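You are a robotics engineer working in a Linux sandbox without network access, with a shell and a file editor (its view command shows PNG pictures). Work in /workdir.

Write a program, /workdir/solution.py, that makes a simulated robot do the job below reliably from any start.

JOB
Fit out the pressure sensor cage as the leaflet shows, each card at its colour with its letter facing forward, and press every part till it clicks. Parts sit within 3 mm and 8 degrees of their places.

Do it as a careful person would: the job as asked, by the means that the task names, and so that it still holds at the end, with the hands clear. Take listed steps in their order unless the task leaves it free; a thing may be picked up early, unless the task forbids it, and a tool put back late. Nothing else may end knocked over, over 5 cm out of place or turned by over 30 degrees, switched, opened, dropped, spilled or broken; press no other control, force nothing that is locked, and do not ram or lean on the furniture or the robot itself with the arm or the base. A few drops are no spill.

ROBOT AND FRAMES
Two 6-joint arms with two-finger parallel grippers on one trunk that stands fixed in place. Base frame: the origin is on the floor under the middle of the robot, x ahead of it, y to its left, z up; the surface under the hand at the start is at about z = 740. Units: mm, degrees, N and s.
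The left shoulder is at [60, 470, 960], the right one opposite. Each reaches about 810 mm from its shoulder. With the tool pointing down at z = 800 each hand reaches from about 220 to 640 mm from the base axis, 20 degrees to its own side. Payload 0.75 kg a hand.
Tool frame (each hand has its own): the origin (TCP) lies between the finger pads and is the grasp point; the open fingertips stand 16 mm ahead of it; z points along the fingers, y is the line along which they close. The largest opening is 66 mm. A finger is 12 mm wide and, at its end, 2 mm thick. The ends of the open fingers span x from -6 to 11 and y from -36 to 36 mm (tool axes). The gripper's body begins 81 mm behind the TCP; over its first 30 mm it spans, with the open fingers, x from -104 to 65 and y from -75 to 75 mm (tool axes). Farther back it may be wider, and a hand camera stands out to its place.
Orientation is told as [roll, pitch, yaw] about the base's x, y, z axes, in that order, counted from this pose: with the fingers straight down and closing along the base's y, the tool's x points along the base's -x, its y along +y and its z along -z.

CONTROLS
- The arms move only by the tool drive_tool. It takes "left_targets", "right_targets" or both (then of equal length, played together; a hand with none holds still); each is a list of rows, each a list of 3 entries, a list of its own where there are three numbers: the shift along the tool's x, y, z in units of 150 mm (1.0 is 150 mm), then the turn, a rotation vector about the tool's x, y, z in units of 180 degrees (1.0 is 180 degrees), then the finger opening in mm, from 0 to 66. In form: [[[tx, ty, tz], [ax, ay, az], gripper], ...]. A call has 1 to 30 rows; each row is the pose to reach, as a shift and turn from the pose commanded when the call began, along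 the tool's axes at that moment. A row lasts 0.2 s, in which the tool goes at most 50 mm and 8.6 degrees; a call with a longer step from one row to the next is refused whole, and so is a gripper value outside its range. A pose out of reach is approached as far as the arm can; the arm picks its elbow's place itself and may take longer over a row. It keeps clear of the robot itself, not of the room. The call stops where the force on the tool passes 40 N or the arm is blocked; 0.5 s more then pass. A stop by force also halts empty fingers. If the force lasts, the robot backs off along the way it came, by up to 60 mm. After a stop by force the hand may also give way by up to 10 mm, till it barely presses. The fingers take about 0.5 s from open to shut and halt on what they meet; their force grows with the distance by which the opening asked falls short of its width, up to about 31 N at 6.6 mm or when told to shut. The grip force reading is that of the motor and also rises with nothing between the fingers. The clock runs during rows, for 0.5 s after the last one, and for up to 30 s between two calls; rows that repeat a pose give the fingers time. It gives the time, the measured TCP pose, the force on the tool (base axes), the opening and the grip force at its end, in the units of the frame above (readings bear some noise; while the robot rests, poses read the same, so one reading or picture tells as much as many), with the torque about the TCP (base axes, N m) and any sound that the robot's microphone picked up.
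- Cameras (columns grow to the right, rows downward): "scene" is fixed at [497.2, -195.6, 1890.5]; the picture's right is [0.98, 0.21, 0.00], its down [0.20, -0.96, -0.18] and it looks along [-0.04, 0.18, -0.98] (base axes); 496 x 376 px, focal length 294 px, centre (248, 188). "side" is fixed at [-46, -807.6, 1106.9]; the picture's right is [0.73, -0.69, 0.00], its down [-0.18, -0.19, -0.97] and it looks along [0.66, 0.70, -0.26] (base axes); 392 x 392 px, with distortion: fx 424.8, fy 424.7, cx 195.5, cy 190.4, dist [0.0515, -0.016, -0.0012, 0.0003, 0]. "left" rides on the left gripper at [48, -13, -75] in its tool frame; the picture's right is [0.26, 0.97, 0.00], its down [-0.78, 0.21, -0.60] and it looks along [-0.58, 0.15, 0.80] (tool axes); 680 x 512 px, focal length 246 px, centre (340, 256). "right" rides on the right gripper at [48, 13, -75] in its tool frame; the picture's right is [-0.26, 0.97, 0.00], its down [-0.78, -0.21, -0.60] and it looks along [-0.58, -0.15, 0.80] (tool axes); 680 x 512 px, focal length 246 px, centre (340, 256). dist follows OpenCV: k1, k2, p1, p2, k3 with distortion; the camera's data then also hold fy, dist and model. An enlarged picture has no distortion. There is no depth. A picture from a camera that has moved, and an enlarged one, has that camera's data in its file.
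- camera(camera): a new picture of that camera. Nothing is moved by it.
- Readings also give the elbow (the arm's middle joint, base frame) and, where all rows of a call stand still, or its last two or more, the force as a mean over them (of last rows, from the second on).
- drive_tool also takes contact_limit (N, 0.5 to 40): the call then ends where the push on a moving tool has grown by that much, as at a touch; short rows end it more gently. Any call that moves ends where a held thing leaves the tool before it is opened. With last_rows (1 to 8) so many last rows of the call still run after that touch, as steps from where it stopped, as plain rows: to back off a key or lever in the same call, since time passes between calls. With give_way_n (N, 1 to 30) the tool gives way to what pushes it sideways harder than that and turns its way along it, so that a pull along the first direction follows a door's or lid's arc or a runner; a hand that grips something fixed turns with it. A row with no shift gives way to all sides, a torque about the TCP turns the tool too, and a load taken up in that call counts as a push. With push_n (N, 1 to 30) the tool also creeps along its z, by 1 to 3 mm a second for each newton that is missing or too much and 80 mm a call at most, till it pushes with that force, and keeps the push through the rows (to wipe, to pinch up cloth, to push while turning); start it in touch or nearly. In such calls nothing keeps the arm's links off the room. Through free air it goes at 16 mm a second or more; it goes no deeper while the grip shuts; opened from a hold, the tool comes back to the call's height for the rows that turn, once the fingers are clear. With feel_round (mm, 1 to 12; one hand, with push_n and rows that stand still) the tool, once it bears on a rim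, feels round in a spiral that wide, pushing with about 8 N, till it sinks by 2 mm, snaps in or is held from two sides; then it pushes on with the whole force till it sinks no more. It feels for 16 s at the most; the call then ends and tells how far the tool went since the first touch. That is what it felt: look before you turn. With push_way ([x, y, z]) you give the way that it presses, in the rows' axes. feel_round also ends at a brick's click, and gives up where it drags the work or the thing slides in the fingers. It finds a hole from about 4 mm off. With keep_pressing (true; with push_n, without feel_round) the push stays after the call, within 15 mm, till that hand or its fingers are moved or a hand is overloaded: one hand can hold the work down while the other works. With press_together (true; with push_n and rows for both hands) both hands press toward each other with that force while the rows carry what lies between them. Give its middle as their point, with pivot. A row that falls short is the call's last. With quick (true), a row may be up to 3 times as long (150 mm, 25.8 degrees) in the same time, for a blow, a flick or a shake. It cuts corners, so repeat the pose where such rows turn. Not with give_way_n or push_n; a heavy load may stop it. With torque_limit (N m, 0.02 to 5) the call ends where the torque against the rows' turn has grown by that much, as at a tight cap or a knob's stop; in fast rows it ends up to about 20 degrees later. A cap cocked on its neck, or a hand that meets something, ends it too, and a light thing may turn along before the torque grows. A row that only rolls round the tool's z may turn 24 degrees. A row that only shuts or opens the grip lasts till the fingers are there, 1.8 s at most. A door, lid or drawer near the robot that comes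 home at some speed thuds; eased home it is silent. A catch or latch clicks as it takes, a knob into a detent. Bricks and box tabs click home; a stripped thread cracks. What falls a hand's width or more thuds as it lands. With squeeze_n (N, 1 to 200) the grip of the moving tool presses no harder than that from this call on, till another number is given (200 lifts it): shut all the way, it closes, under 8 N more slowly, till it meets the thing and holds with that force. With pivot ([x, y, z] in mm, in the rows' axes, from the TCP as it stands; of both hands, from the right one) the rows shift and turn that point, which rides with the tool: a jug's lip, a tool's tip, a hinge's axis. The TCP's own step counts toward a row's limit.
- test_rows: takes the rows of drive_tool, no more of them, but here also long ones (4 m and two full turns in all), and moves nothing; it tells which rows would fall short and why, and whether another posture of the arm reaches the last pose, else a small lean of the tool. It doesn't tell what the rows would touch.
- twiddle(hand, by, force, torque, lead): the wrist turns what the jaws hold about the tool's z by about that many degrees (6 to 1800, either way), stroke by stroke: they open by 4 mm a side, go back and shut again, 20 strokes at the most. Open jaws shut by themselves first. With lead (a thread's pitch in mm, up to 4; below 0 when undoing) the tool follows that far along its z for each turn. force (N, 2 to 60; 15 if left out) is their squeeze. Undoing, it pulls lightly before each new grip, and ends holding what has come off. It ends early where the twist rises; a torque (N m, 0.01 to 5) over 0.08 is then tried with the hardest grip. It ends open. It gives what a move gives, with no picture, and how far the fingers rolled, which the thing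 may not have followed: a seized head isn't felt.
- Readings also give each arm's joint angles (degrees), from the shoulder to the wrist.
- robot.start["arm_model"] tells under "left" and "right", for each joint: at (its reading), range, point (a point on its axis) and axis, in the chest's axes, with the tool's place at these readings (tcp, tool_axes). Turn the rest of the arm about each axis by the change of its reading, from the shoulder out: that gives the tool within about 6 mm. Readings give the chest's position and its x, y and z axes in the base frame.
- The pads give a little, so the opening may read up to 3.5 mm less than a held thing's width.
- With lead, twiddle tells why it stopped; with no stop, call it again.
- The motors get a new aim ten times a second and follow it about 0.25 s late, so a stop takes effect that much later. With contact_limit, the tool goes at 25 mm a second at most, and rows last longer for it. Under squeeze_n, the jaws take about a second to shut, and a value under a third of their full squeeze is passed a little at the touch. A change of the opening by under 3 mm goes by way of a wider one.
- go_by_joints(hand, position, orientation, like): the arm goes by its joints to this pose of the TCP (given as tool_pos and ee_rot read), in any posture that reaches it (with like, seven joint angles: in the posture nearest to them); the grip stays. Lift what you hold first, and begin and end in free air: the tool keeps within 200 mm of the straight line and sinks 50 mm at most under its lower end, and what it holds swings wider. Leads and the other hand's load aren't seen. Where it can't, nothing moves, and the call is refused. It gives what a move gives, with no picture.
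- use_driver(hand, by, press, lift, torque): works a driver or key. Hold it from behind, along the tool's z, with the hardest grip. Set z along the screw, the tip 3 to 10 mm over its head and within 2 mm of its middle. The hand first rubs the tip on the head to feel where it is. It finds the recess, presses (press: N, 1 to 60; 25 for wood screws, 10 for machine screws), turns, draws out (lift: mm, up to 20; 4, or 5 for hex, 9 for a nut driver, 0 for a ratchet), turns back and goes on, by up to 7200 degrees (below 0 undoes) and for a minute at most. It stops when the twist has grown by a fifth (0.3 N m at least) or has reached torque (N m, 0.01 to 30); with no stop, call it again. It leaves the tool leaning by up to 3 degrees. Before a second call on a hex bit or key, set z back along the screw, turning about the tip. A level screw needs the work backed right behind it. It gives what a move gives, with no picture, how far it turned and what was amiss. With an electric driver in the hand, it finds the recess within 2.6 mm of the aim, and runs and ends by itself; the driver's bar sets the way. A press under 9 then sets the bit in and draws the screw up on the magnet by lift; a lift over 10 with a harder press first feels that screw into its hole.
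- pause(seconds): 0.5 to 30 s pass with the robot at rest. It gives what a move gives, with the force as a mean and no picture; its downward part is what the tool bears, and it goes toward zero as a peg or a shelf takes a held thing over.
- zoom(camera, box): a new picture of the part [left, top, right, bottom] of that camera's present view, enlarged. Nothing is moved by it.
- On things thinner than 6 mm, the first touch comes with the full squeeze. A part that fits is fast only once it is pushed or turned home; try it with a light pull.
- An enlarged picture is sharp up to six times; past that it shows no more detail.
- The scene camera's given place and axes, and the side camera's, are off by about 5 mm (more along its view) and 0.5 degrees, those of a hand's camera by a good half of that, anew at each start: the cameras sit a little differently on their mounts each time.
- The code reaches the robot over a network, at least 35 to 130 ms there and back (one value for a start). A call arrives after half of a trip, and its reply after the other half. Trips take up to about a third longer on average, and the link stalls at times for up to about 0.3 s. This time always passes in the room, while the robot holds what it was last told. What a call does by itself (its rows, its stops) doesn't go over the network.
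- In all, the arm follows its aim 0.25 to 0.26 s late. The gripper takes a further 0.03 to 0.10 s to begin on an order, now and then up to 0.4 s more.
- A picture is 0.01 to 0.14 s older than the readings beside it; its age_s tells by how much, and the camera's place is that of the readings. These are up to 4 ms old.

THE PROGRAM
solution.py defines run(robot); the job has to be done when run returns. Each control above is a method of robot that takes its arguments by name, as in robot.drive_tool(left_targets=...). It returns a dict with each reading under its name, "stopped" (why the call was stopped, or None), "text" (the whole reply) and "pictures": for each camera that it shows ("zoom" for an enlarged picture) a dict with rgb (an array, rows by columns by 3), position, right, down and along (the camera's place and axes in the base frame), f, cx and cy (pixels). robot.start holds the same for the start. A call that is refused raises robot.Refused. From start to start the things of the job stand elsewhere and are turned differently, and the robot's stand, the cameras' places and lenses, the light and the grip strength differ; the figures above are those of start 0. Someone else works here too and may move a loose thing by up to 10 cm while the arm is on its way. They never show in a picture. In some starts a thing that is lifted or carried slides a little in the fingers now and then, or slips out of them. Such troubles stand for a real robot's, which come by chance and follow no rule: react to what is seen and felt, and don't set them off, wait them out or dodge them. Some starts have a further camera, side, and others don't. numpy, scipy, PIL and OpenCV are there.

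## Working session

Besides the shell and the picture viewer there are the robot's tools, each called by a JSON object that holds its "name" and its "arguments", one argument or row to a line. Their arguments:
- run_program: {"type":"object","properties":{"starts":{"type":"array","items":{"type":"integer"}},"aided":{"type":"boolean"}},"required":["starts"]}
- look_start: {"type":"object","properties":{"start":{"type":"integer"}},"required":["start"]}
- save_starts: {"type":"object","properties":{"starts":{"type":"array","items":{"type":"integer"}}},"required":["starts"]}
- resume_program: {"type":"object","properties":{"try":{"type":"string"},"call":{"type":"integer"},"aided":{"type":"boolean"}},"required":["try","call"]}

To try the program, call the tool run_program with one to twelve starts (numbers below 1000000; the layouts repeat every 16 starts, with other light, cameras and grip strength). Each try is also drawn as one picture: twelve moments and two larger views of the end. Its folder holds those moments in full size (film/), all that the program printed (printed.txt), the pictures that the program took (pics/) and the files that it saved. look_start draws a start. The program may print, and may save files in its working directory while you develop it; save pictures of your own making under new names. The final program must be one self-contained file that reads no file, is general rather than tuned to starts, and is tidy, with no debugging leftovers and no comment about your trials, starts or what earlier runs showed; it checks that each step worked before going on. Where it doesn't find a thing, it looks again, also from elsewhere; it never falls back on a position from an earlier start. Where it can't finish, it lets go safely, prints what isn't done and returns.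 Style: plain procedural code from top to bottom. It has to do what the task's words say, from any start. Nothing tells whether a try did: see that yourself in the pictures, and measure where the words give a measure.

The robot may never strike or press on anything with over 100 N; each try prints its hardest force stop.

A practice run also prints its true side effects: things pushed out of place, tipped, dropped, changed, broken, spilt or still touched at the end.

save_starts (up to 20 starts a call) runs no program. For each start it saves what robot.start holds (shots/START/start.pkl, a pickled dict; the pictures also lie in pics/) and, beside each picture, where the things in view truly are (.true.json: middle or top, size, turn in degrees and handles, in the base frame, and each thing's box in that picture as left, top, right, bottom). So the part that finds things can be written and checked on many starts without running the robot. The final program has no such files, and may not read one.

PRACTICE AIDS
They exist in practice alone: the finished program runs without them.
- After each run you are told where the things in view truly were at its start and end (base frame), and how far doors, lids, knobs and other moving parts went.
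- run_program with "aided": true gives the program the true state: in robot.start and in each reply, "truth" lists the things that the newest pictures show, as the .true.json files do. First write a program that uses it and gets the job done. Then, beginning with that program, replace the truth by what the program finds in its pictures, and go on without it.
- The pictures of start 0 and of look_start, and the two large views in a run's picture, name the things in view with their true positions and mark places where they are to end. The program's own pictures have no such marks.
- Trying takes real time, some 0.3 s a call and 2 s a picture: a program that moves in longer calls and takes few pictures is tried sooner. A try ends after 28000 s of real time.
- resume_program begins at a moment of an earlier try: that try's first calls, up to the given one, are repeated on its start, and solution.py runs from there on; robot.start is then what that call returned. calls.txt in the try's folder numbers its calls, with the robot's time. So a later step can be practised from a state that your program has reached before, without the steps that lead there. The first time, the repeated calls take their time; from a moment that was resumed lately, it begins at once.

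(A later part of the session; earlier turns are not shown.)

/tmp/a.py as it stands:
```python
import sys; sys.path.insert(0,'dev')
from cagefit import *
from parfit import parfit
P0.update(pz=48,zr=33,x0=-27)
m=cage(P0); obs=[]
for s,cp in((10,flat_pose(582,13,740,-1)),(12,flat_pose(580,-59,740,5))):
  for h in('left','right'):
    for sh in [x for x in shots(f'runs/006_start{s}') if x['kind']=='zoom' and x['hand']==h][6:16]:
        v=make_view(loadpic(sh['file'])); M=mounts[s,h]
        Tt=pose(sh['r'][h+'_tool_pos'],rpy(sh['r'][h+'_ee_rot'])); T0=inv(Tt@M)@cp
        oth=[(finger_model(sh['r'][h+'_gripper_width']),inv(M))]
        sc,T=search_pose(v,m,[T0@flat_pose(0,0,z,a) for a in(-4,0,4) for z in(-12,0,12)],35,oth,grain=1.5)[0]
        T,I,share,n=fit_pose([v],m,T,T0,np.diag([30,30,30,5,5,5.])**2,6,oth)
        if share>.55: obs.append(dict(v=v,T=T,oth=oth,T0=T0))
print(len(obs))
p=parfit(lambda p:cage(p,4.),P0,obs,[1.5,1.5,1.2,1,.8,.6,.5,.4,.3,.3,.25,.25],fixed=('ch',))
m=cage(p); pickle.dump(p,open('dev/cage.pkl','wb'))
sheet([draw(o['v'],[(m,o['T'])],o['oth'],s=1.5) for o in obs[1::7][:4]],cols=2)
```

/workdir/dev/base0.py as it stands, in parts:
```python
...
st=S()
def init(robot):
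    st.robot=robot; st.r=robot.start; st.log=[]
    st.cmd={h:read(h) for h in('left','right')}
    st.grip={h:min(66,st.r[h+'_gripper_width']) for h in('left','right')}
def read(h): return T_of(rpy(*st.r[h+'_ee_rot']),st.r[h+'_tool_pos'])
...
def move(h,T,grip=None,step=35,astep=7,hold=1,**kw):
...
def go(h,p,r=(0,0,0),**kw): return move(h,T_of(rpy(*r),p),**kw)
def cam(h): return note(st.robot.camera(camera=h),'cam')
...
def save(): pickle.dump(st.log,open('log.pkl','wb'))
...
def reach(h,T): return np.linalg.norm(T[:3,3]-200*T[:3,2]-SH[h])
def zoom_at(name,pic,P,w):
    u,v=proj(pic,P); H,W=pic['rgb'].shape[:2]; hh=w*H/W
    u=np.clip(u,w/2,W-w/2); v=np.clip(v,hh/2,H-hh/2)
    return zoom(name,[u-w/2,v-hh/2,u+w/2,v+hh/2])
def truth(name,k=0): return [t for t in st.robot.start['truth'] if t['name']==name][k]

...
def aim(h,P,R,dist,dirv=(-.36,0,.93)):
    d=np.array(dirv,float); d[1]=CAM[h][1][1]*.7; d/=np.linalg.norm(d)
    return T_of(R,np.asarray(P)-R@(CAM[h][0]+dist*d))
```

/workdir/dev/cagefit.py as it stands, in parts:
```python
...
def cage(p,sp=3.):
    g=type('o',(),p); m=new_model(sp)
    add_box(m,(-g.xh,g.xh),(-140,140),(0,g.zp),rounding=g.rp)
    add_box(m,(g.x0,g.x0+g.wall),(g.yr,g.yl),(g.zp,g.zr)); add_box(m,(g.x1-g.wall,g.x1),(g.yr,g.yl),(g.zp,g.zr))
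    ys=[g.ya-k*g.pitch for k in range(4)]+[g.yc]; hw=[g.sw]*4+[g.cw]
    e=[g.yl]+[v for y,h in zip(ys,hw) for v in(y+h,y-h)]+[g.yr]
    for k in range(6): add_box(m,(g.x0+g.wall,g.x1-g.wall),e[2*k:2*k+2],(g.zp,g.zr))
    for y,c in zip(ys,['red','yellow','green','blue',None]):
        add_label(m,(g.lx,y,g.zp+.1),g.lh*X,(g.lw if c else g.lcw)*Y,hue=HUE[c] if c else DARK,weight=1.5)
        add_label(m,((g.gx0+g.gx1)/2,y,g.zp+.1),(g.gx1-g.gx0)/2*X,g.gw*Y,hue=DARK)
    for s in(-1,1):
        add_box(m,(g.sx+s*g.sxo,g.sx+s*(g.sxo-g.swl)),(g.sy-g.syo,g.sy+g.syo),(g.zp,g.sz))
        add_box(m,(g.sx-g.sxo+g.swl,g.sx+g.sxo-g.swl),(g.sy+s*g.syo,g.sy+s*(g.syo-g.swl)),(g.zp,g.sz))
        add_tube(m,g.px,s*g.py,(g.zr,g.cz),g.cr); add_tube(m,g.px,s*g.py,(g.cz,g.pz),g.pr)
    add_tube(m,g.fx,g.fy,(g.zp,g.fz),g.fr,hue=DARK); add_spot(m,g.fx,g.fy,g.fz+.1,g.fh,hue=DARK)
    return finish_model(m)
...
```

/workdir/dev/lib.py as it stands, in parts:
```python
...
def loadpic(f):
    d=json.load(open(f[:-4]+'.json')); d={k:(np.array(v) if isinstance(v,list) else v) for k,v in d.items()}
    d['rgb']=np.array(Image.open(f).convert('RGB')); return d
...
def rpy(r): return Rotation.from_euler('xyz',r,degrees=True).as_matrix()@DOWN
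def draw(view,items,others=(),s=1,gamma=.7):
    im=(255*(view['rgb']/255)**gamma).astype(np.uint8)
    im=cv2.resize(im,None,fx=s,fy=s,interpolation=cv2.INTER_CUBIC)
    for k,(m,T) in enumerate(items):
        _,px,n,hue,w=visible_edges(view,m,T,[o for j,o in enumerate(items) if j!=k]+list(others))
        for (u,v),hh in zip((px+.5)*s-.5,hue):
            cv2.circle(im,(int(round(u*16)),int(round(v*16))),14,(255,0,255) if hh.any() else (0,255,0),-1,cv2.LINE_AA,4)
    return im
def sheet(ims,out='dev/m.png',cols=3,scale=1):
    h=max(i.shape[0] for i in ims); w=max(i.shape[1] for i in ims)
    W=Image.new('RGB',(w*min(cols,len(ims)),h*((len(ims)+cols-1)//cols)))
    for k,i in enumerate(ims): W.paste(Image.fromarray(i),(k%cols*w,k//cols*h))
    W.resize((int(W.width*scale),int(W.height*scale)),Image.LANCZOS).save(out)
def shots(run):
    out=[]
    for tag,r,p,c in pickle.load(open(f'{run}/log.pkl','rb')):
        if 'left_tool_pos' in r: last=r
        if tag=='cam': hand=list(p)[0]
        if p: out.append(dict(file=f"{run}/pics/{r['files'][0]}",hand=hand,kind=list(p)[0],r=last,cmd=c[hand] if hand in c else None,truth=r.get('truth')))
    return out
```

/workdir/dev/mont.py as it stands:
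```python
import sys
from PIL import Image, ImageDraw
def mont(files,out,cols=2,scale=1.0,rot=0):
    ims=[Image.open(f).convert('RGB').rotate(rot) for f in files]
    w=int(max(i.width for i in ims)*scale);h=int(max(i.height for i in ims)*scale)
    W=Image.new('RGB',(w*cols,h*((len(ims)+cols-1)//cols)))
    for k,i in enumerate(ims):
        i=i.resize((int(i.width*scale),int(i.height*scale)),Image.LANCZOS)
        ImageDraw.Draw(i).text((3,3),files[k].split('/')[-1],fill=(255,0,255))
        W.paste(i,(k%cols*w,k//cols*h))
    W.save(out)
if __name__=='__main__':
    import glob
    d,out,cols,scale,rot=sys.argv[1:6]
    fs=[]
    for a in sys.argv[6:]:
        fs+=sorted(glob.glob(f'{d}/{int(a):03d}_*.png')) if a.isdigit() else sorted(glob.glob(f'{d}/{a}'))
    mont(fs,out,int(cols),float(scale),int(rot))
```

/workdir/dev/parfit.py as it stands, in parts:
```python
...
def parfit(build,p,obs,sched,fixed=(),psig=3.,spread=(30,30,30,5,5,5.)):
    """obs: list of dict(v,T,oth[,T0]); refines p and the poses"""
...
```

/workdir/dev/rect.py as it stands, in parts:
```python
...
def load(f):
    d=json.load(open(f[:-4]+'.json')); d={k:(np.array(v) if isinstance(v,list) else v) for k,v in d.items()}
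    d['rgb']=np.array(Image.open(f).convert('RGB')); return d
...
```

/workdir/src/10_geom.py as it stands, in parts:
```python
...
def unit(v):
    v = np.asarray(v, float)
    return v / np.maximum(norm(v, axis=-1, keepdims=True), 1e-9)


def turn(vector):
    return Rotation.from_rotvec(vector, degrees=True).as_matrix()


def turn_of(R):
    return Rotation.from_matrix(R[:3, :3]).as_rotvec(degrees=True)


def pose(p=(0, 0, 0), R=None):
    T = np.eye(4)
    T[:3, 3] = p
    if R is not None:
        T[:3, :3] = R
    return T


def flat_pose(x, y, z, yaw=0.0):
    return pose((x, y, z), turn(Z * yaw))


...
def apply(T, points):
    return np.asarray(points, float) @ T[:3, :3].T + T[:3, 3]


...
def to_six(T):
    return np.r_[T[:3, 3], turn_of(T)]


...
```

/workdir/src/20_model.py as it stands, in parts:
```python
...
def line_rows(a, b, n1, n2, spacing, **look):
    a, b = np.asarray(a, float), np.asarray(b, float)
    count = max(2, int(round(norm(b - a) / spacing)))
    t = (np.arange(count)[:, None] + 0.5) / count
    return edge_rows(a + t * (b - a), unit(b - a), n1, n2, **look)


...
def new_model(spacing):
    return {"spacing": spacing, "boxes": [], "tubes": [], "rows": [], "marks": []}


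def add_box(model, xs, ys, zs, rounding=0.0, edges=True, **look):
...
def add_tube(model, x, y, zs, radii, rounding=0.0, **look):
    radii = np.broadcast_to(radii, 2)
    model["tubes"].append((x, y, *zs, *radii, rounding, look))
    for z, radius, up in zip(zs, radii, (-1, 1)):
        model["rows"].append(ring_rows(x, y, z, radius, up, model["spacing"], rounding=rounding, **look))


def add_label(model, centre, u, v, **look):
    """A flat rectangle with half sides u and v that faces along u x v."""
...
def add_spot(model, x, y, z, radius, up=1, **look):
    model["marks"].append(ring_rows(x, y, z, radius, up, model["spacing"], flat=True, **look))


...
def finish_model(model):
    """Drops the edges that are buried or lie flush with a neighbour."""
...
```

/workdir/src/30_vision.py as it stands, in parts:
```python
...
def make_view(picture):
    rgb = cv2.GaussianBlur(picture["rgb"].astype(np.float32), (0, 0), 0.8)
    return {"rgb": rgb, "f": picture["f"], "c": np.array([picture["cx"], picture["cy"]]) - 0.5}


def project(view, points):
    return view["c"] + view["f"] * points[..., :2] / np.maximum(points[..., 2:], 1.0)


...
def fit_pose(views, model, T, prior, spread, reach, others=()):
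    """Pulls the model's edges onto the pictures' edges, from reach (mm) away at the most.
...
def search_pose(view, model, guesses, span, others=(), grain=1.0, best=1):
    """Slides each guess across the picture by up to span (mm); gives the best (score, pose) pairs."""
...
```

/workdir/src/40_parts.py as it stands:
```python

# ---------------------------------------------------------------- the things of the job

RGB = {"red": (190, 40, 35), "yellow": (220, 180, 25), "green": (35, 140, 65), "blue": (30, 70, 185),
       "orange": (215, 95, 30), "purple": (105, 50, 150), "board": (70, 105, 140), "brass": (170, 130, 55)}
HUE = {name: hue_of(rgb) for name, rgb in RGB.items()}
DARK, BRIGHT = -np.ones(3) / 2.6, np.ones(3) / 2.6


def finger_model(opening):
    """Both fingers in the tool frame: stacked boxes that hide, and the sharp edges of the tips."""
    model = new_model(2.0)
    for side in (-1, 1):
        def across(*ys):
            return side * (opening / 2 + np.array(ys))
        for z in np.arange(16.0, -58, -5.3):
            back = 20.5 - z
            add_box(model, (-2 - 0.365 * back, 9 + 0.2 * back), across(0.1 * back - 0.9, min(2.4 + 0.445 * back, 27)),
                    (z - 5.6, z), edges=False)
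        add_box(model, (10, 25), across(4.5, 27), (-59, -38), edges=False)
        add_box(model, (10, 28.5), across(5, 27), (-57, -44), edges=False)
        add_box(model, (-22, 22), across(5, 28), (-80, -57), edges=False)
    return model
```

View /workdir/dev/m.png

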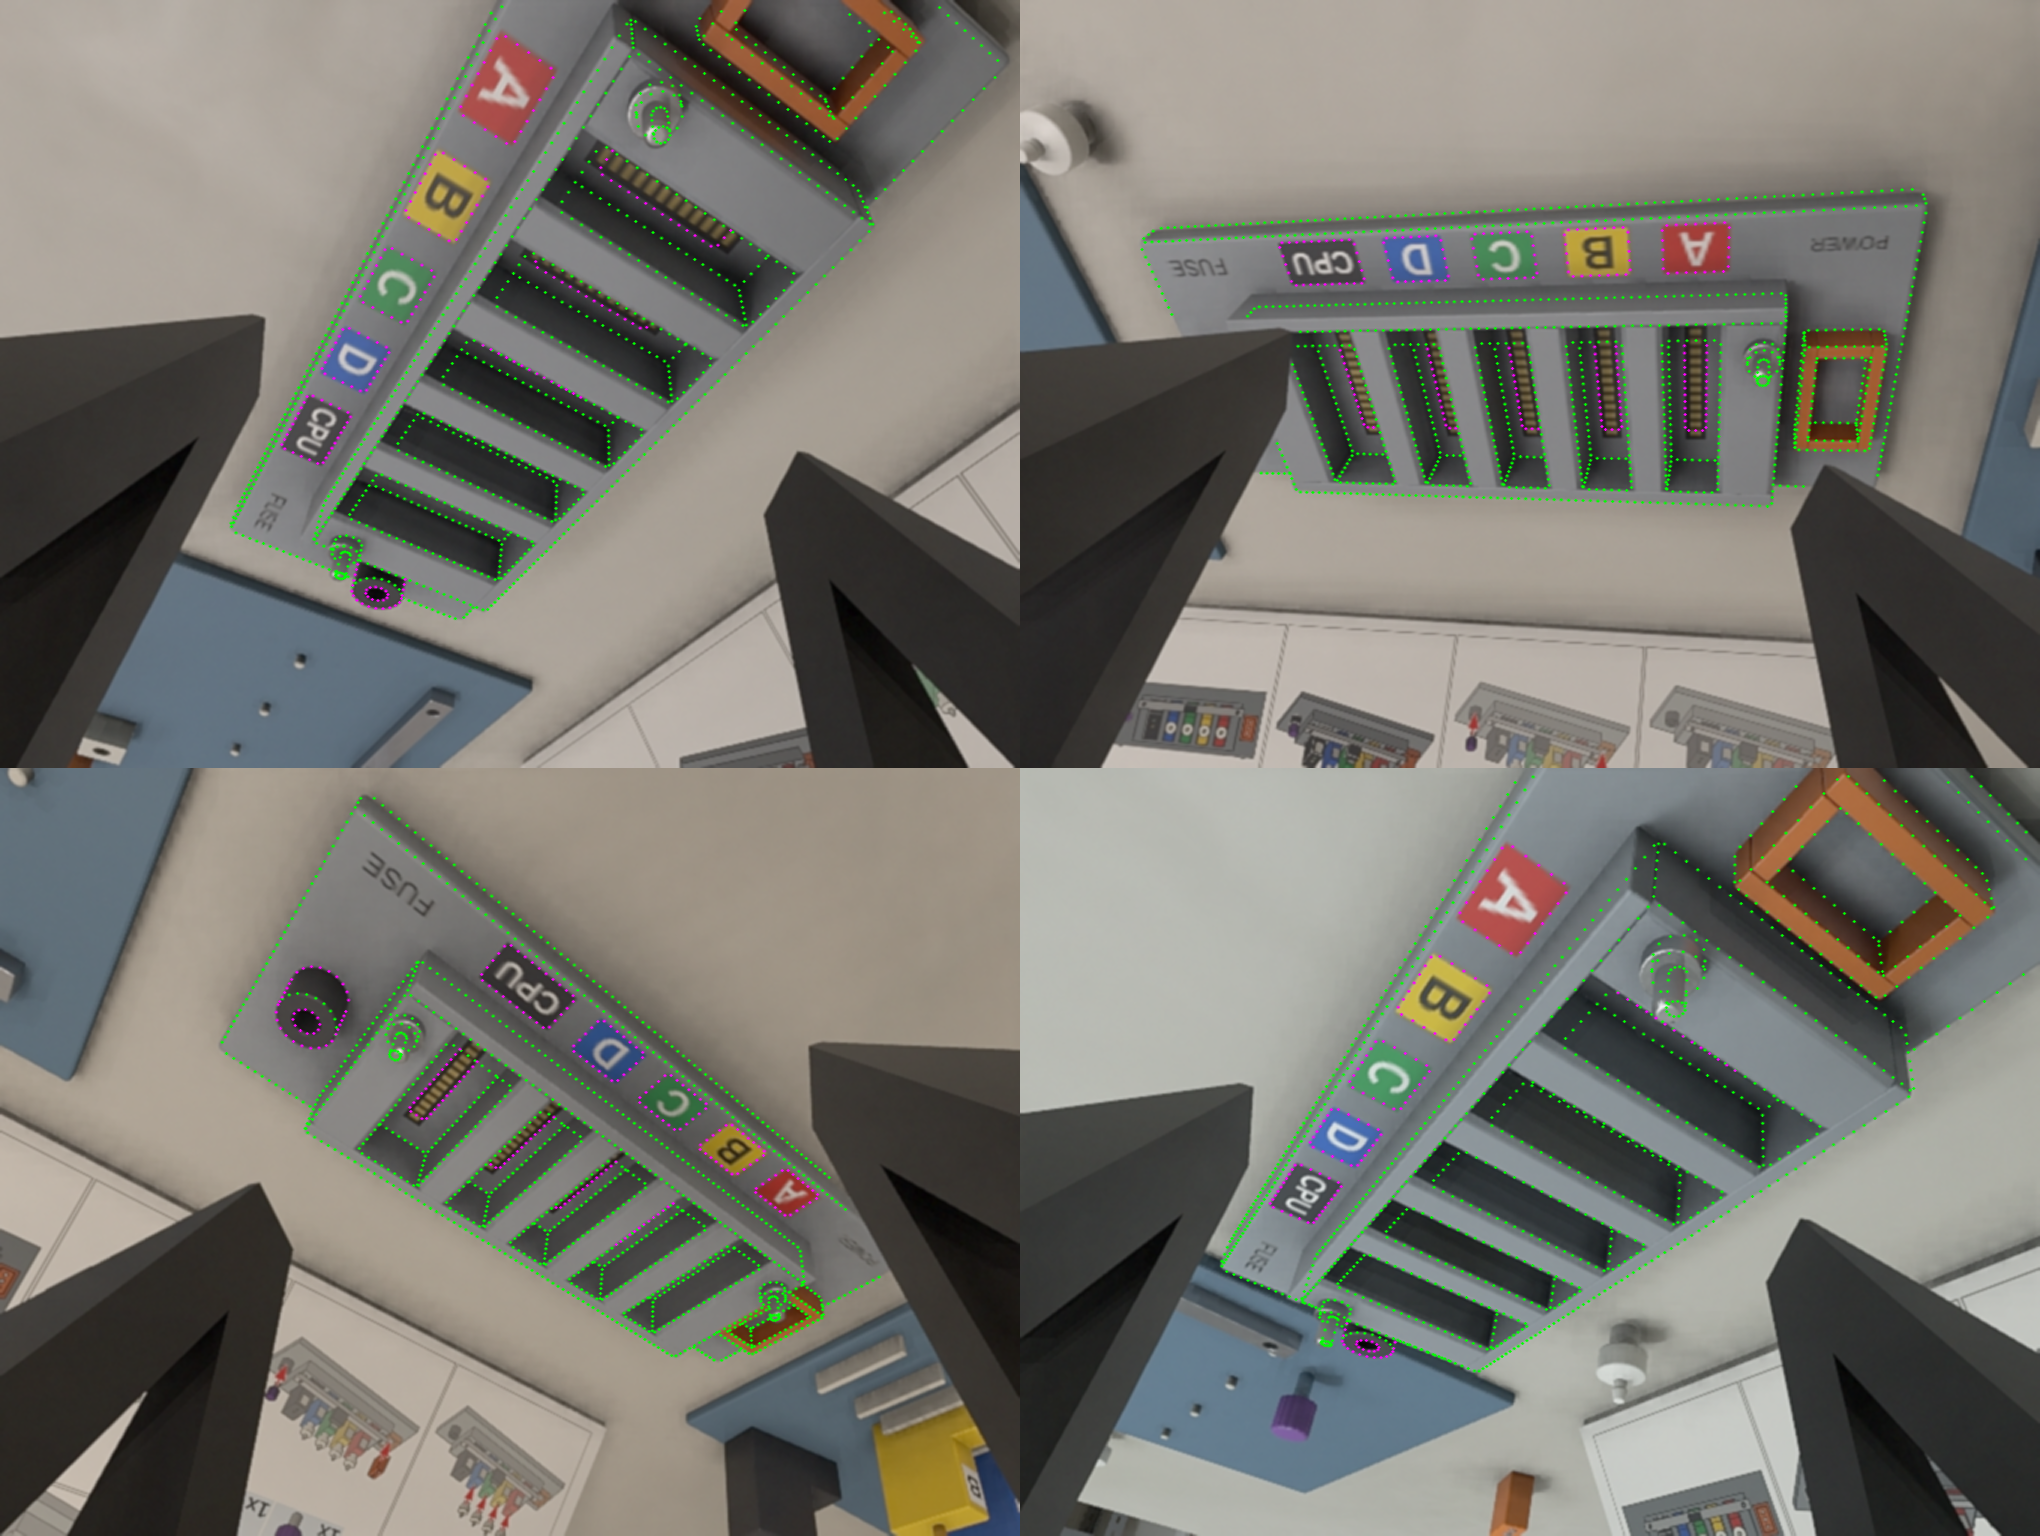

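```bash
cd /workdir; sed -i 's/add_tube(m,g.px,s\*g.py,(g.cz,g.pz),g.pr)/add_tube(m,g.px,s*g.py,(g.cz,g.pz),g.pr,rounding=1.)/' dev/cagefit.py
sed -i "s/^P0.update.*/P0=pickle.load(open('dev\/cage.pkl','rb')); P0.update(x0=-33.3,wall=5.5,pr=2.8,cr=6,cz=38,pz=51,gx0=-20)/; s/\[1.5,1.5,1.2,1,.8,.6,.5,.4,.3,.3,.25,.25\]/[.8,.6,.5,.4,.3,.3,.25,.25,.2,.2]/; s/\[6:16\]/[8:24:2]/" /tmp/a.py
python3 - <<'E'
s=open('/tmp/a.py').read()
s=s[:s.index('sheet(')]+'''
ims=[]
for o in sorted(obs,key=lambda o:o['T'][2,3])[:8]:
    im=draw(o['v'],[(m,o['T'])],o['oth'],s=3)
    for q in ([-16,94,40],[-10,-105,35]):
        u,v=(project(o['v'],apply(o['T'],q))*3).astype(int)
        if 170<u<1870 and 170<v<1360: ims.append(im[v-170:v+170,u-170:u+170])
sheet(ims[:8],cols=4)
'''
open('/tmp/a.py','w').write(s)
E
time python3 /tmp/a.py
```

```text
32
0.8 0.963 0.84
0.6 0.95 0.66
0.5 0.937 0.85
0.4 0.923 0.38
0.3 0.915 0.3
0.3 0.916 0.18
0.25 0.919 0.16
0.25 0.923 0.15
0.2 0.926 0.1
0.2 0.928 0.1
xh=55.30, zp=13.47, rp=1.35(±0.2), x0=-33.03, x1=48.12, wall=5.59, zr=34.30, yl=100.05, yr=-100.08, ya=70.10, pitch=33.03, yc=-66.09, sw=9.73, cw=13.75, lx=-44.27, lh=8.17, lw=10.81, lcw=14.94, sy=120.24, sx=7.20, sxo=21.15, syo=12.98, swl=4.23, sz=25.16, fx=7.15, fy=-120.29, fr=10.36, fz=30.79(±0.2), fh=4.57, px=-16.94, py=93.03, cr=5.70, cz=39.24(±0.2), pr=3.02, pz=50.38(±0.2), gx0=-17.99(±0.3), gx1=28.16(±0.2), gw=3.99
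real	1m33.116s
user	1m33.300s
sys	0m0.780s
```

View /workdir/dev/m.png

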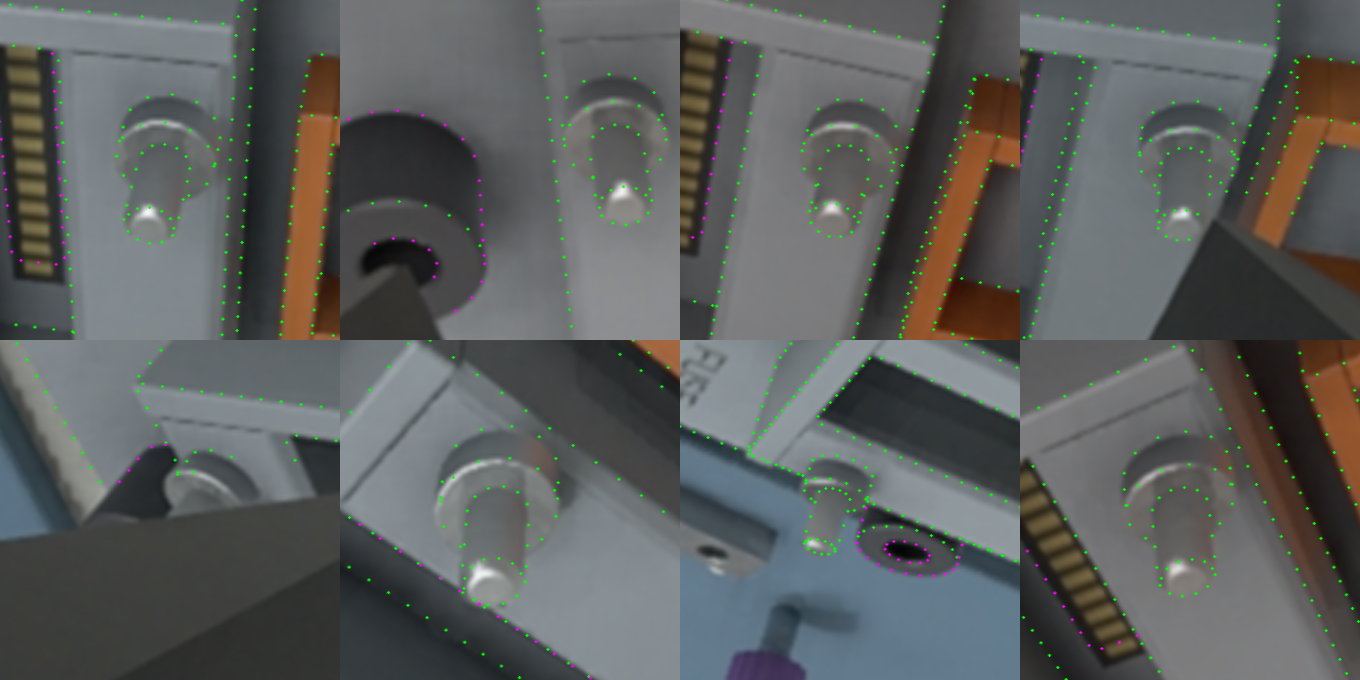

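```bash
cd /workdir; cat >> src/40_parts.py <<'E'

# The cage's frame: on the table under the plate's middle, x toward its back, y to the left.
SLOT_X, PLATE_TOP, RACK_TOP = 7.3, 14.0, 34.8
SLOT_Y = {"red": 70.05, "yellow": 37.05, "green": 4.0, "blue": -29.0, "black": -66.05}
PIN_X, PIN_Y, COLLAR_TOP, PIN_TOP = -16.9, 93.0, 39.8, 51.5
SOCKET_Y, SOCKET_TOP, HOLDER_TOP = 120.2, 25.7, 31.3


def cage_model():
    model = new_model(3.5)
    add_box(model, (-55.2, 55.2), (-140, 140), (0.5, PLATE_TOP), rounding=1.4)
    rack = (PLATE_TOP, RACK_TOP)
    add_box(model, (-33, -27.5), (-100, 100), rack)
    add_box(model, (42.4, 48.1), (-100, 100), rack)
    ends = [100]
    for name, y in SLOT_Y.items():
        half = 13.75 if name == "black" else 9.75
        ends += [y + half, y - half]
        add_label(model, (-44.3, y, PLATE_TOP + 0.1), 8.15 * X, (half + 1.1) * Y, hue=HUE.get(name, DARK), weight=1.5)
        for side in (-1, 1):
            strip = [(x, y + 4 * side, PLATE_TOP + 0.1) for x in (-16, 30)]
            model["marks"].append(line_rows(*strip, Z, 1e-3 * side * Y, 3.5, hue=DARK, weight=0.5))
    for wall in np.reshape(ends + [-100], (6, 2)):
        add_box(model, (-27.5, 42.4), wall, rack)
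    socket = (PLATE_TOP, SOCKET_TOP)
    for side in (-1, 1):
        add_box(model, SLOT_X + side * np.array([16.9, 21.1]), (SOCKET_Y - 13, SOCKET_Y + 13), socket)
        add_box(model, (SLOT_X - 16.9, SLOT_X + 16.9), SOCKET_Y + side * np.array([8.75, 13]), socket)
        add_tube(model, PIN_X, side * PIN_Y, (RACK_TOP, COLLAR_TOP), 5.7, weight=0.6)
        add_tube(model, PIN_X, side * PIN_Y, (COLLAR_TOP, PIN_TOP - 0.6), 3.0, rounding=1.0, weight=0.6)
    add_tube(model, SLOT_X, -SOCKET_Y, (PLATE_TOP, HOLDER_TOP), 10.35, hue=DARK)
    add_spot(model, SLOT_X, -SOCKET_Y, HOLDER_TOP + 0.1, 4.6, hue=DARK)
    return finish_model(model)


def board_model():
    model = new_model(6.0)
    add_box(model, (-120, 120), (-130, 130), (0, 8), rounding=1.0, hue=HUE["board"])
    return finish_model(model)

E
cat > dev/armdata.py <<'E'
import sys; sys.path.insert(0,'dev')
from lib import *
mounts=pickle.load(open('dev/mounts.pkl','rb'))
cage=cage_model(); board=board_model(); out=[]
for s,cp,by in((10,flat_pose(582,13,740,-1),(320,-300)),(12,flat_pose(580,-59,740,5),(270,-350))):
  for h in('left','right'):
    S=[x for x in shots(f'runs/006_start{s}') if x['hand']==h][12:]
    for i,sh in enumerate(S):
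        if sh['kind']=='zoom': continue
        isc=i+1<len(S) and S[i+1]['kind']=='zoom'
        vs=[make_view(loadpic(x['file'])) for x in ([S[i+1],sh] if isc else [sh])]; M=mounts[s,h]
        m,W=(cage,cp) if isc else (board,flat_pose(578,by[h=='right'],740))
        Tt=pose(sh['r'][h+'_tool_pos'],rpy(sh['r'][h+'_ee_rot'])); T0=inv(Tt@M)@W
        oth=[(finger_model(sh['r'][h+'_gripper_width']),inv(M))]
        sc,T=search_pose(vs[0],m,[T0@flat_pose(0,0,z,a) for a in(-4,0,4) for z in(-12,0,12)],35,oth,grain=1.5)[0]
        T,I,share,n=fit_pose(vs,m,T,T0,np.diag([30,30,30,5,5,5.])**2,6 if isc else 12,oth)
        T,I,share,n=fit_pose(vs,m,T,T0,np.diag([30,30,30,5,5,5.])**2,3,oth)
        sd=np.sqrt(np.diag(inv(I+1e-6*np.eye(6))))
        E=to_six(inv(Tt)@W@inv(T)@inv(M))
        out.append(dict(s=s,h=h,cage=isc,T=T,I=I,share=share,W=W,Tt=Tt,q=sh['r'][h+'_joint angles'],cmd=sh['cmd'],M=M))
        if s==10 and len(out)%3==0: print(h,isc,round(share,2),n,E,sd[3:],np.round(sh['r'][h+'_joint angles']))
pickle.dump(out,open('dev/armdata.pkl','wb'))
E
time python3 dev/armdata.py
```

```text
left False 0.88 179 [ 0.37 -1.24  0.22  0.63 -1.15 -0.96] [1.25 0.43 0.37] [20. 14.  0. 92. -4. 77. 22.]
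left True 0.91 2611 [ 1.77 -1.77 -0.47  1.24 -0.93 -0.79] [0.09 0.16 0.05] [43. 45.  0. 43.  2. 78. 58.]
left False 0.93 128 [ 1.14 -1.88  0.23  1.01 -0.78 -1.03] [1.58 0.41 0.22] [26. 32.  0. 70. -9. 91. 52.]
left True 0.93 2106 [ 1.31 -2.8  -0.92  1.38 -0.76 -0.67] [0.08 0.12 0.1 ] [ 58.  21.   0.  98. -34.  41.  64.]
left False 0.93 179 [ 0.58 -1.21  0.58  0.44 -1.29 -1.  ] [1.16 0.52 0.34] [13. 13.  0. 95.  4. 74. 11.]
left True 0.92 2352 [ 0.21 -2.59 -0.59  0.23 -1.39 -0.74] [0.12 0.17 0.07] [40. 38.  0. 53.  5. 78. 17.]
left False 0.76 241 [ 3.02 -0.84  0.13 -1.19 -0.04 -1.03] [0.33 0.42 0.24] [ -14.    6.    0.  117.   28.   52. -111.]
left True 0.91 2212 [-0.83 -1.99 -0.89 -0.07 -1.29 -0.74] [0.09 0.14 0.05] [36. 41.  0. 56.  9. 71.  1.]
left False 0.9 134 [-0.51 -1.35  1.05  0.4  -1.11 -1.17] [1.2  0.79 0.34] [ 4. 20.  0. 85. 13. 82. 15.]
left True 0.95 1854 [-1.01 -1.65 -0.94 -0.05 -1.26 -0.82] [0.11 0.14 0.04] [30. 52.  0. 39. 13. 84.  6.]
left False 0.73 110 [ 1.7   1.77  0.69 -0.39 -1.3  -0.89] [1.19 0.76 0.44] [ 10.  26.   0.  84.  -0.  79. -46.]
left True 0.91 2242 [-0.82 -1.13 -1.39 -0.51 -1.11 -0.83] [0.09 0.13 0.06] [ 31.  34.   0.  71.  17.  62. -16.]
right False 0.88 171 [ 2.86  2.88 -1.46 -2.16 -0.98  2.97] [0.47 0.24 0.34] [ 33.  14.   0. 113. -20.  44.  28.]
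right True 0.91 2192 [ 0.9   5.3  -2.44 -1.89 -1.46  2.68] [0.11 0.15 0.07] [43. 28.  0. 74.  2. 59. 25.]
right False 0.99 133 [-2.06  3.44  0.66 -1.11 -2.67  1.32] [1.49 0.54 0.24] [ 20.  31.   0.  66.  -1.  94. -28.]
right True 0.91 2426 [-1.55  6.43 -1.16 -1.23 -1.94  2.38] [0.1  0.15 0.07] [ 47.  32.   0.  65. -10.  72.  -5.]
right False 0.89 117 [ 3.67  2.05  1.35 -2.46  1.    1.78] [1.12 0.59 0.25] [29. 34.  0. 72. -5. 80. 66.]
right True 0.93 1884 [-1.63  3.31 -4.12 -1.01 -2.62  2.33] [0.11 0.17 0.07] [ 30.  33.   0.  66.  14.  71. -16.]
right False 0.98 131 [-1.69  1.8   0.13 -1.3  -2.8   0.99] [1.31 0.67 0.26] [ 13.  35.   0.  59.   6. 102. -29.]
right True 0.95 1815 [ 2.48  2.75 -1.01 -1.6  -0.64  3.26] [0.09 0.12 0.1 ] [ 51.  23.   0.  99. -30.  30.  55.]
right False 0.96 178 [-1.63 -2.9  -4.13 -0.35 -2.51  3.21] [0.42 0.25 0.3 ] [ 11.   2.   0. 127.  27.  34. -23.]
right True 0.91 2168 [-1.48 -1.52 -5.08  1.09 -2.11  2.97] [0.07 0.12 0.05] [ 30.  33.   0.  78.  14.  51. -58.]
right False 0.96 142 [-1.39  1.17  2.02  0.18 -3.06  0.79] [0.51 0.52 0.19] [ 18.  44.   0.  48.  -3. 104. -59.]
right True 0.91 1940 [-1.52  1.48 -2.57 -0.26 -2.24  2.94] [0.06 0.11 0.06] [ 39.  38.   0.  72.  -2.  51. -22.]
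real	0m44.847s
user	0m37.721s
sys	0m1.971s
```

```bash
cd /workdir; cat > dev/armfit.py <<'E'
import sys; sys.path.insert(0,'dev')
from lib import *
D=pickle.load(open('dev/armdata.pkl','rb'))
JI=[0,1,3,4,5,6]
def arm(s,h):
    d=pickle.load(open(f'shots/{s}/start.pkl','rb')); a=d['arm_model'][h]
    return dict(at=np.array(a['at'])[JI],pt=np.array(a['point'])[JI]+d['chest position'],ax=unit(np.array(a['axis'])[JI]),T=pose(np.array(a['tcp'])+d['chest position'],Rotation.from_matrix(np.array(a['tool_axes']).T).as_matrix()))
def fk(A,q):
    T=np.eye(4); pts=[];axs=[]
    for p,a,d in zip(A['pt'],A['ax'],q-A['at']):
        pts.append(apply(T,p)); axs.append(T[:3,:3]@a); R=turn(a*d); T=T@pose(p-R@p,R)
    return T@A['T'],np.array(pts),np.array(axs)
def jac(A,q):
    T,p,a=fk(A,q); return np.c_[np.radians(np.cross(a,T[:3,3]-p)),a].T
def ik(A,T,q):
    q=q.copy()
    for _ in range(6):
        F=fk(A,q)[0]; q+=np.linalg.solve(jac(A,q),np.r_[T[:3,3]-F[:3,3],turn_of(T[:3,:3]@F[:3,:3].T)])
    return q
if __name__=='__main__':
  for s in(10,12):
    for h in('left','right'):
        A=arm(s,h); ds=[d for d in D if d['s']==s and d['h']==h]
        for i,d in enumerate(ds):
            q=np.array(d['q'])[JI]; d['qq']=q; d['fk']=to_six(inv(fk(A,q)[0])@d['Tt'])
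            d['lag']=ik(A,d['cmd'],q)-ik(A,d['Tt'],q); d['dir']=np.sign(q-ds[i-1]['qq']) if i else 0*q
        print(s,h,'fk vs reading',np.mean([d['fk'] for d in ds],0),np.std([d['fk'] for d in ds],0))
        L=np.array([d['lag'] for d in ds[1:]]); S=np.array([d['dir'] for d in ds[1:]])
        for sg in(1,-1): print('   lag',sg,np.array([np.median(L[S[:,j]==sg,j]) for j in range(6)]),np.array([np.std(L[S[:,j]==sg,j]) for j in range(6)]))
        for name,use in [('none',''),('off','o'),('off+tool','ot'),('off+base+tool','otb'),('+grav','otbg'),('+dir','otbd'),('+lin','otbl'),('all','otbgd')]:
            Fs=[];ys=[];Ws=[]
            for d in ds:
                q=d['qq']; T,p,a=fk(A,q); Tt=d['Tt']; R=Tt[:3,:3]; RR=np.kron(np.eye(2),R.T); J=RR@jac(A,q)
                def at(c): return RR@np.block([[np.eye(3),np.radians(np.cross(np.eye(3),Tt[:3,3]-c)).T],[np.zeros((3,3)),np.eye(3)]])
                ms=np.array([p[2],p[4],T[:3,3]-100*T[:3,2]]); w=np.array([[0,0,0],[1,1,1],[0,1,1],[0,0,1],[0,0,1],[0,0,1.]])
                tau=np.array([sum(w[j,k]*np.cross(ms[k]-p[j],-Z)@a[j] for k in range(3)) for j in range(6)])/np.array([1,600,400,100,100,100])
                F=[at(d['W'][:3,3])[:,[0,1,5]]*[1,1,.5]*d['cage'],at(d['W'][:3,3])[:,[0,1,5]]*[1,1,.5]*(1-d['cage'])]
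                if 'o' in use: F.append(J*2)
                if 't' in use: F.append(np.diag([3,3,3,1,1,1.]))
                if 'b' in use: F.append(at(p[1])*[5,5,5,.5,.5,.5])
                if 'g' in use: F.append(J*tau)
                if 'd' in use: F.append(J*d['dir']*.5)
                if 'l' in use: F.append(J*(q-A['at'])/60)
                E=to_six(inv(Tt)@d['W']@inv(d['T'])@inv(d['M']))
                G=inv(d['T'])@inv(d['M'])  # tool in object
                Ad=np.block([[G[:3,:3],np.radians(np.cross(G[:3,3],G[:3,:3].T)).T],[np.zeros((3,3)),G[:3,:3]]])
                C=inv(Ad.T@d['I']@Ad+1e-6*np.eye(6))+np.diag([.5,.5,.5,.15,.15,.15])**2
                Fs.append(np.hstack(F)); ys.append(E); Ws.append(inv(C))
            H=np.eye(Fs[0].shape[1])+sum(F.T@W@F for F,W in zip(Fs,Ws)); b=sum(F.T@W@y for F,W,y in zip(Fs,Ws,ys))
            r=np.array([y-F@np.linalg.solve(H-F.T@W@F,b-F.T@W@y) for F,W,y,d in zip(Fs,Ws,ys,ds) if d['cage']])
            x=np.linalg.solve(H,b)
            print(f'   {name:14}',np.sqrt(np.mean(r**2,0)), x[6:12]*2 if name=='off+base+tool' else x[-6:] if name in('+dir','+grav') else '')
E
python3 dev/armfit.py
```

```text
10 left fk vs reading [ 0.04  0.03  0.09  0.   -0.01 -0.  ] [0.31 0.27 0.33 0.06 0.05 0.05]
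   lag 1 [ 0.06 -0.59 -0.33  0.13  0.1   0.28] [0.18 0.28 0.48 0.23 0.3  0.17]
   lag -1 [-0.28 -1.3  -0.98 -0.07 -0.03 -0.29] [0.17 0.51 0.43 0.2  0.32 0.3 ]
   none           [1.33 1.15 1.73 0.91 1.04 0.09] 
   off            [0.61 0.48 0.91 0.14 0.23 0.06] 
   off+tool       [0.63 0.67 0.87 0.17 0.22 0.06] 
   off+base+tool  [0.41 0.41 0.66 0.13 0.12 0.06] [-0.    0.54  0.2   0.07 -1.39  0.81]
   +grav          [0.44 0.43 0.66 0.12 0.11 0.06] [ 0.    0.01 -0.16  0.21  0.01 -0.  ]
   +dir           [0.39 0.44 0.66 0.13 0.11 0.05] [ 0.   -0.02  0.05 -0.02 -0.    0.04]
   +lin           [0.45 0.45 0.66 0.12 0.12 0.06] 
   all            [0.4  0.45 0.66 0.12 0.11 0.06] 
10 right fk vs reading [-0.04  0.08 -0.01  0.    0.01 -0.01] [0.25 0.31 0.24 0.05 0.04 0.06]
   lag 1 [ 0.11 -0.45 -0.08  0.16  0.15  0.38] [0.17 0.3  0.61 0.2  0.34 0.23]
   lag -1 [-0.13 -1.3  -1.21 -0.1  -0.03 -0.36] [0.12 0.72 0.51 0.25 0.39 0.17]
   none           [3.26 5.72 4.58 2.01 1.83 0.87] 
   off            [1.46 3.25 2.12 0.55 0.43 0.23] 
   off+tool       [1.48 3.19 2.13 0.53 0.48 0.23] 
   off+base+tool  [1.24 3.03 1.76 0.49 0.37 0.23] [-0.65  1.32 -0.64  2.37 -1.62  1.  ]
   +grav          [1.3  3.04 1.69 0.48 0.34 0.23] [ 0.   -0.23 -0.32 -0.07 -0.17 -0.  ]
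   +dir           [1.26 3.   1.75 0.49 0.37 0.24] [ 0.12 -0.04 -0.    0.07  0.14  0.01]
   +lin           [1.28 3.04 1.72 0.48 0.35 0.23] 
   all            [1.29 3.02 1.71 0.49 0.34 0.23] 
12 left fk vs reading [-0.15  0.08 -0.22 -0.   -0.    0.01] [0.23 0.32 0.31 0.04 0.05 0.06]
   lag 1 [ 0.01 -0.42 -0.53  0.13  0.31  0.19] [0.13 0.26 0.4  0.27 0.2  0.36]
   lag -1 [-0.25 -1.12 -1.26 -0.04 -0.02 -0.45] [0.15 0.44 0.46 0.23 0.3  0.27]
   none           [0.96 1.7  2.01 0.7  0.84 0.3 ] 
   off            [0.41 0.75 1.24 0.17 0.27 0.1 ] 
   off+tool       [0.56 0.84 1.2  0.16 0.26 0.11] 
   off+base+tool  [0.48 0.69 1.06 0.14 0.15 0.08] [-0.41  0.42  0.41  1.15  0.6  -0.42]
   +grav          [0.46 0.7  1.09 0.14 0.14 0.08] [ 0.   -0.12 -0.21  0.04 -0.11 -0.  ]
   +dir           [0.49 0.7  1.08 0.14 0.15 0.06] [ 0.06  0.01  0.02 -0.04  0.01 -0.12]
   +lin           [0.44 0.73 1.05 0.14 0.14 0.08] 
   all            [0.46 0.72 1.15 0.14 0.13 0.06] 
12 right fk vs reading [-0.15 -0.04 -0.25 -0.01 -0.02 -0.  ] [0.26 0.28 0.22 0.04 0.06 0.05]
   lag 1 [ 0.21 -0.42 -0.28  0.16 -0.04  0.27] [0.18 0.29 0.58 0.23 0.27 0.22]
   lag -1 [-0.24 -1.43 -1.   -0.18  0.01 -0.3 ] [0.19 0.53 0.48 0.19 0.29 0.21]
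   none           [1.36 2.07 1.19 0.62 0.49 0.36] 
   off            [0.38 0.47 0.98 0.16 0.18 0.08] 
   off+tool       [0.52 0.4  0.96 0.1  0.18 0.06] 
   off+base+tool  [0.43 0.37 0.84 0.11 0.16 0.06] [ 0.01 -0.24  0.18 -0.3   0.55 -1.05]
   +grav          [0.46 0.39 0.78 0.11 0.14 0.06] [ 0.   -0.11 -0.14  0.18 -0.08  0.  ]
   +dir           [0.44 0.42 0.78 0.1  0.16 0.06] [ 0.03  0.04  0.04 -0.02  0.02 -0.03]
   +lin           [0.47 0.38 0.8  0.11 0.14 0.06] 
   all            [0.48 0.43 0.7  0.11 0.15 0.06] 
```

```bash
cd /workdir
cat dev/base0.py - > solution.py <<'E'
def run(robot):
    init(robot)
    rng=np.random.default_rng(1)
    go('left',[330,400,1000]); go('right',[330,-400,1000])
    jobs=[('left',truth('yellow sensor card'),200,5),('left',truth('green sensor card'),200,4),('left',truth('black controller card'),180,6),
          ('right',truth('line filter',1),115,5),('right',truth('line filter',2),115,3),('right',truth('terminal block'),115,6),('right',truth('fuse carrier'),115,6),('right',truth('lock bar'),330,7),('right',dict(name='board',centre=[560,-300,750]),400,4)]
    for h,t,w,n in jobs:
        for k in range(n):
            while True:
                R=rpy(rng.uniform(-15,15),rng.uniform(-35,25),rng.uniform(-75,75))
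                T=aim(h,t['centre'],R,rng.uniform(150,220) if w<300 else rng.uniform(200,260))
                if 280<reach(h,T)<592 and T[2,3]>(865 if h=='left' else 830) and T[0,3]<660 and (h=='right' or T[1,3]>200): break
            move(h,T,grip=66)
            p=cam(h)['pictures'][h]
            r=zoom_at(h,p,t['centre'],w); st.log[-1][1]['truth']=t
    save()
E
```

```text
(no output)
```

{"name": "run_program", "arguments": {
  "starts": [10],
  "aided": true
}}

```text
start 10: the program ran to its end; ended at 120 s after 140 calls; force stops 0; side effects: none; picture: runs/007_start10/film.png
truly, at the start (base frame, mm): sensor cage middle [582.0, 13.0, 766.0], turned -91.0 degrees; red sensor card middle [588.0, 370.0, 785.0], turned -90.0 degrees; yellow sensor card middle [588.0, 270.0, 785.0], turned -90.0 degrees; green sensor card middle [588.0, 420.0, 785.0], turned -90.0 degrees; blue sensor card middle [588.0, 320.0, 785.0], turned -90.0 degrees; black controller card middle [678.0, 252.0, 781.0], turned -172.0 degrees; lock bar middle [658.0, -300.0, 765.0], turned -90.0 degrees; line filter middle [696.0, -351.0, 765.0], turned 45.0 degrees; line filter middle [486.0, -139.0, 757.0], turned -23.0 degrees; line filter middle [462.0, -207.0, 765.0], turned 90.0 degrees; line filter middle [365.0, -156.0, 757.0], turned -123.0 degrees; terminal block middle [495.0, -404.0, 766.0], turned -90.0 degrees; fuse carrier middle [545.0, -467.0, 757.0], turned -78.0 degrees; parts board middle [578.0, -300.0, 753.0], turned -90.0 degrees
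truly, at the end (base frame, mm): sensor cage middle [582.0, 13.0, 766.0], turned -91.0 degrees; red sensor card middle [588.0, 370.0, 785.0], turned -90.0 degrees; yellow sensor card middle [588.0, 270.0, 785.0], turned -90.0 degrees; green sensor card middle [588.0, 420.0, 785.0], turned -90.0 degrees; blue sensor card middle [588.0, 320.0, 785.0], turned -90.0 degrees; black controller card middle [678.0, 252.0, 781.0], turned -172.0 degrees; lock bar middle [658.0, -300.0, 765.0], turned -90.0 degrees; line filter middle [696.0, -351.0, 765.0], turned 45.0 degrees; line filter middle [486.0, -139.0, 757.0], turned -23.0 degrees; line filter middle [462.0, -207.0, 765.0], turned 90.0 degrees; line filter middle [365.0, -156.0, 757.0], turned -123.0 degrees; terminal block middle [495.0, -404.0, 766.0], turned -90.0 degrees; fuse carrier middle [545.0, -467.0, 757.0], turned -78.0 degrees; parts board middle [578.0, 320.0, 750.0], turned -90.0 degrees; parts board middle [578.0, -300.0, 753.0], turned -90.0 degrees; leaflet middle [835.0, -45.0, 873.0], turned -90.0 degrees
```

```bash
cd /workdir; python3 dev/mont.py runs/007_start10/pics dev/m.png 7 0.42 0 '*_zoom.png'
```

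```text
(no output)
```

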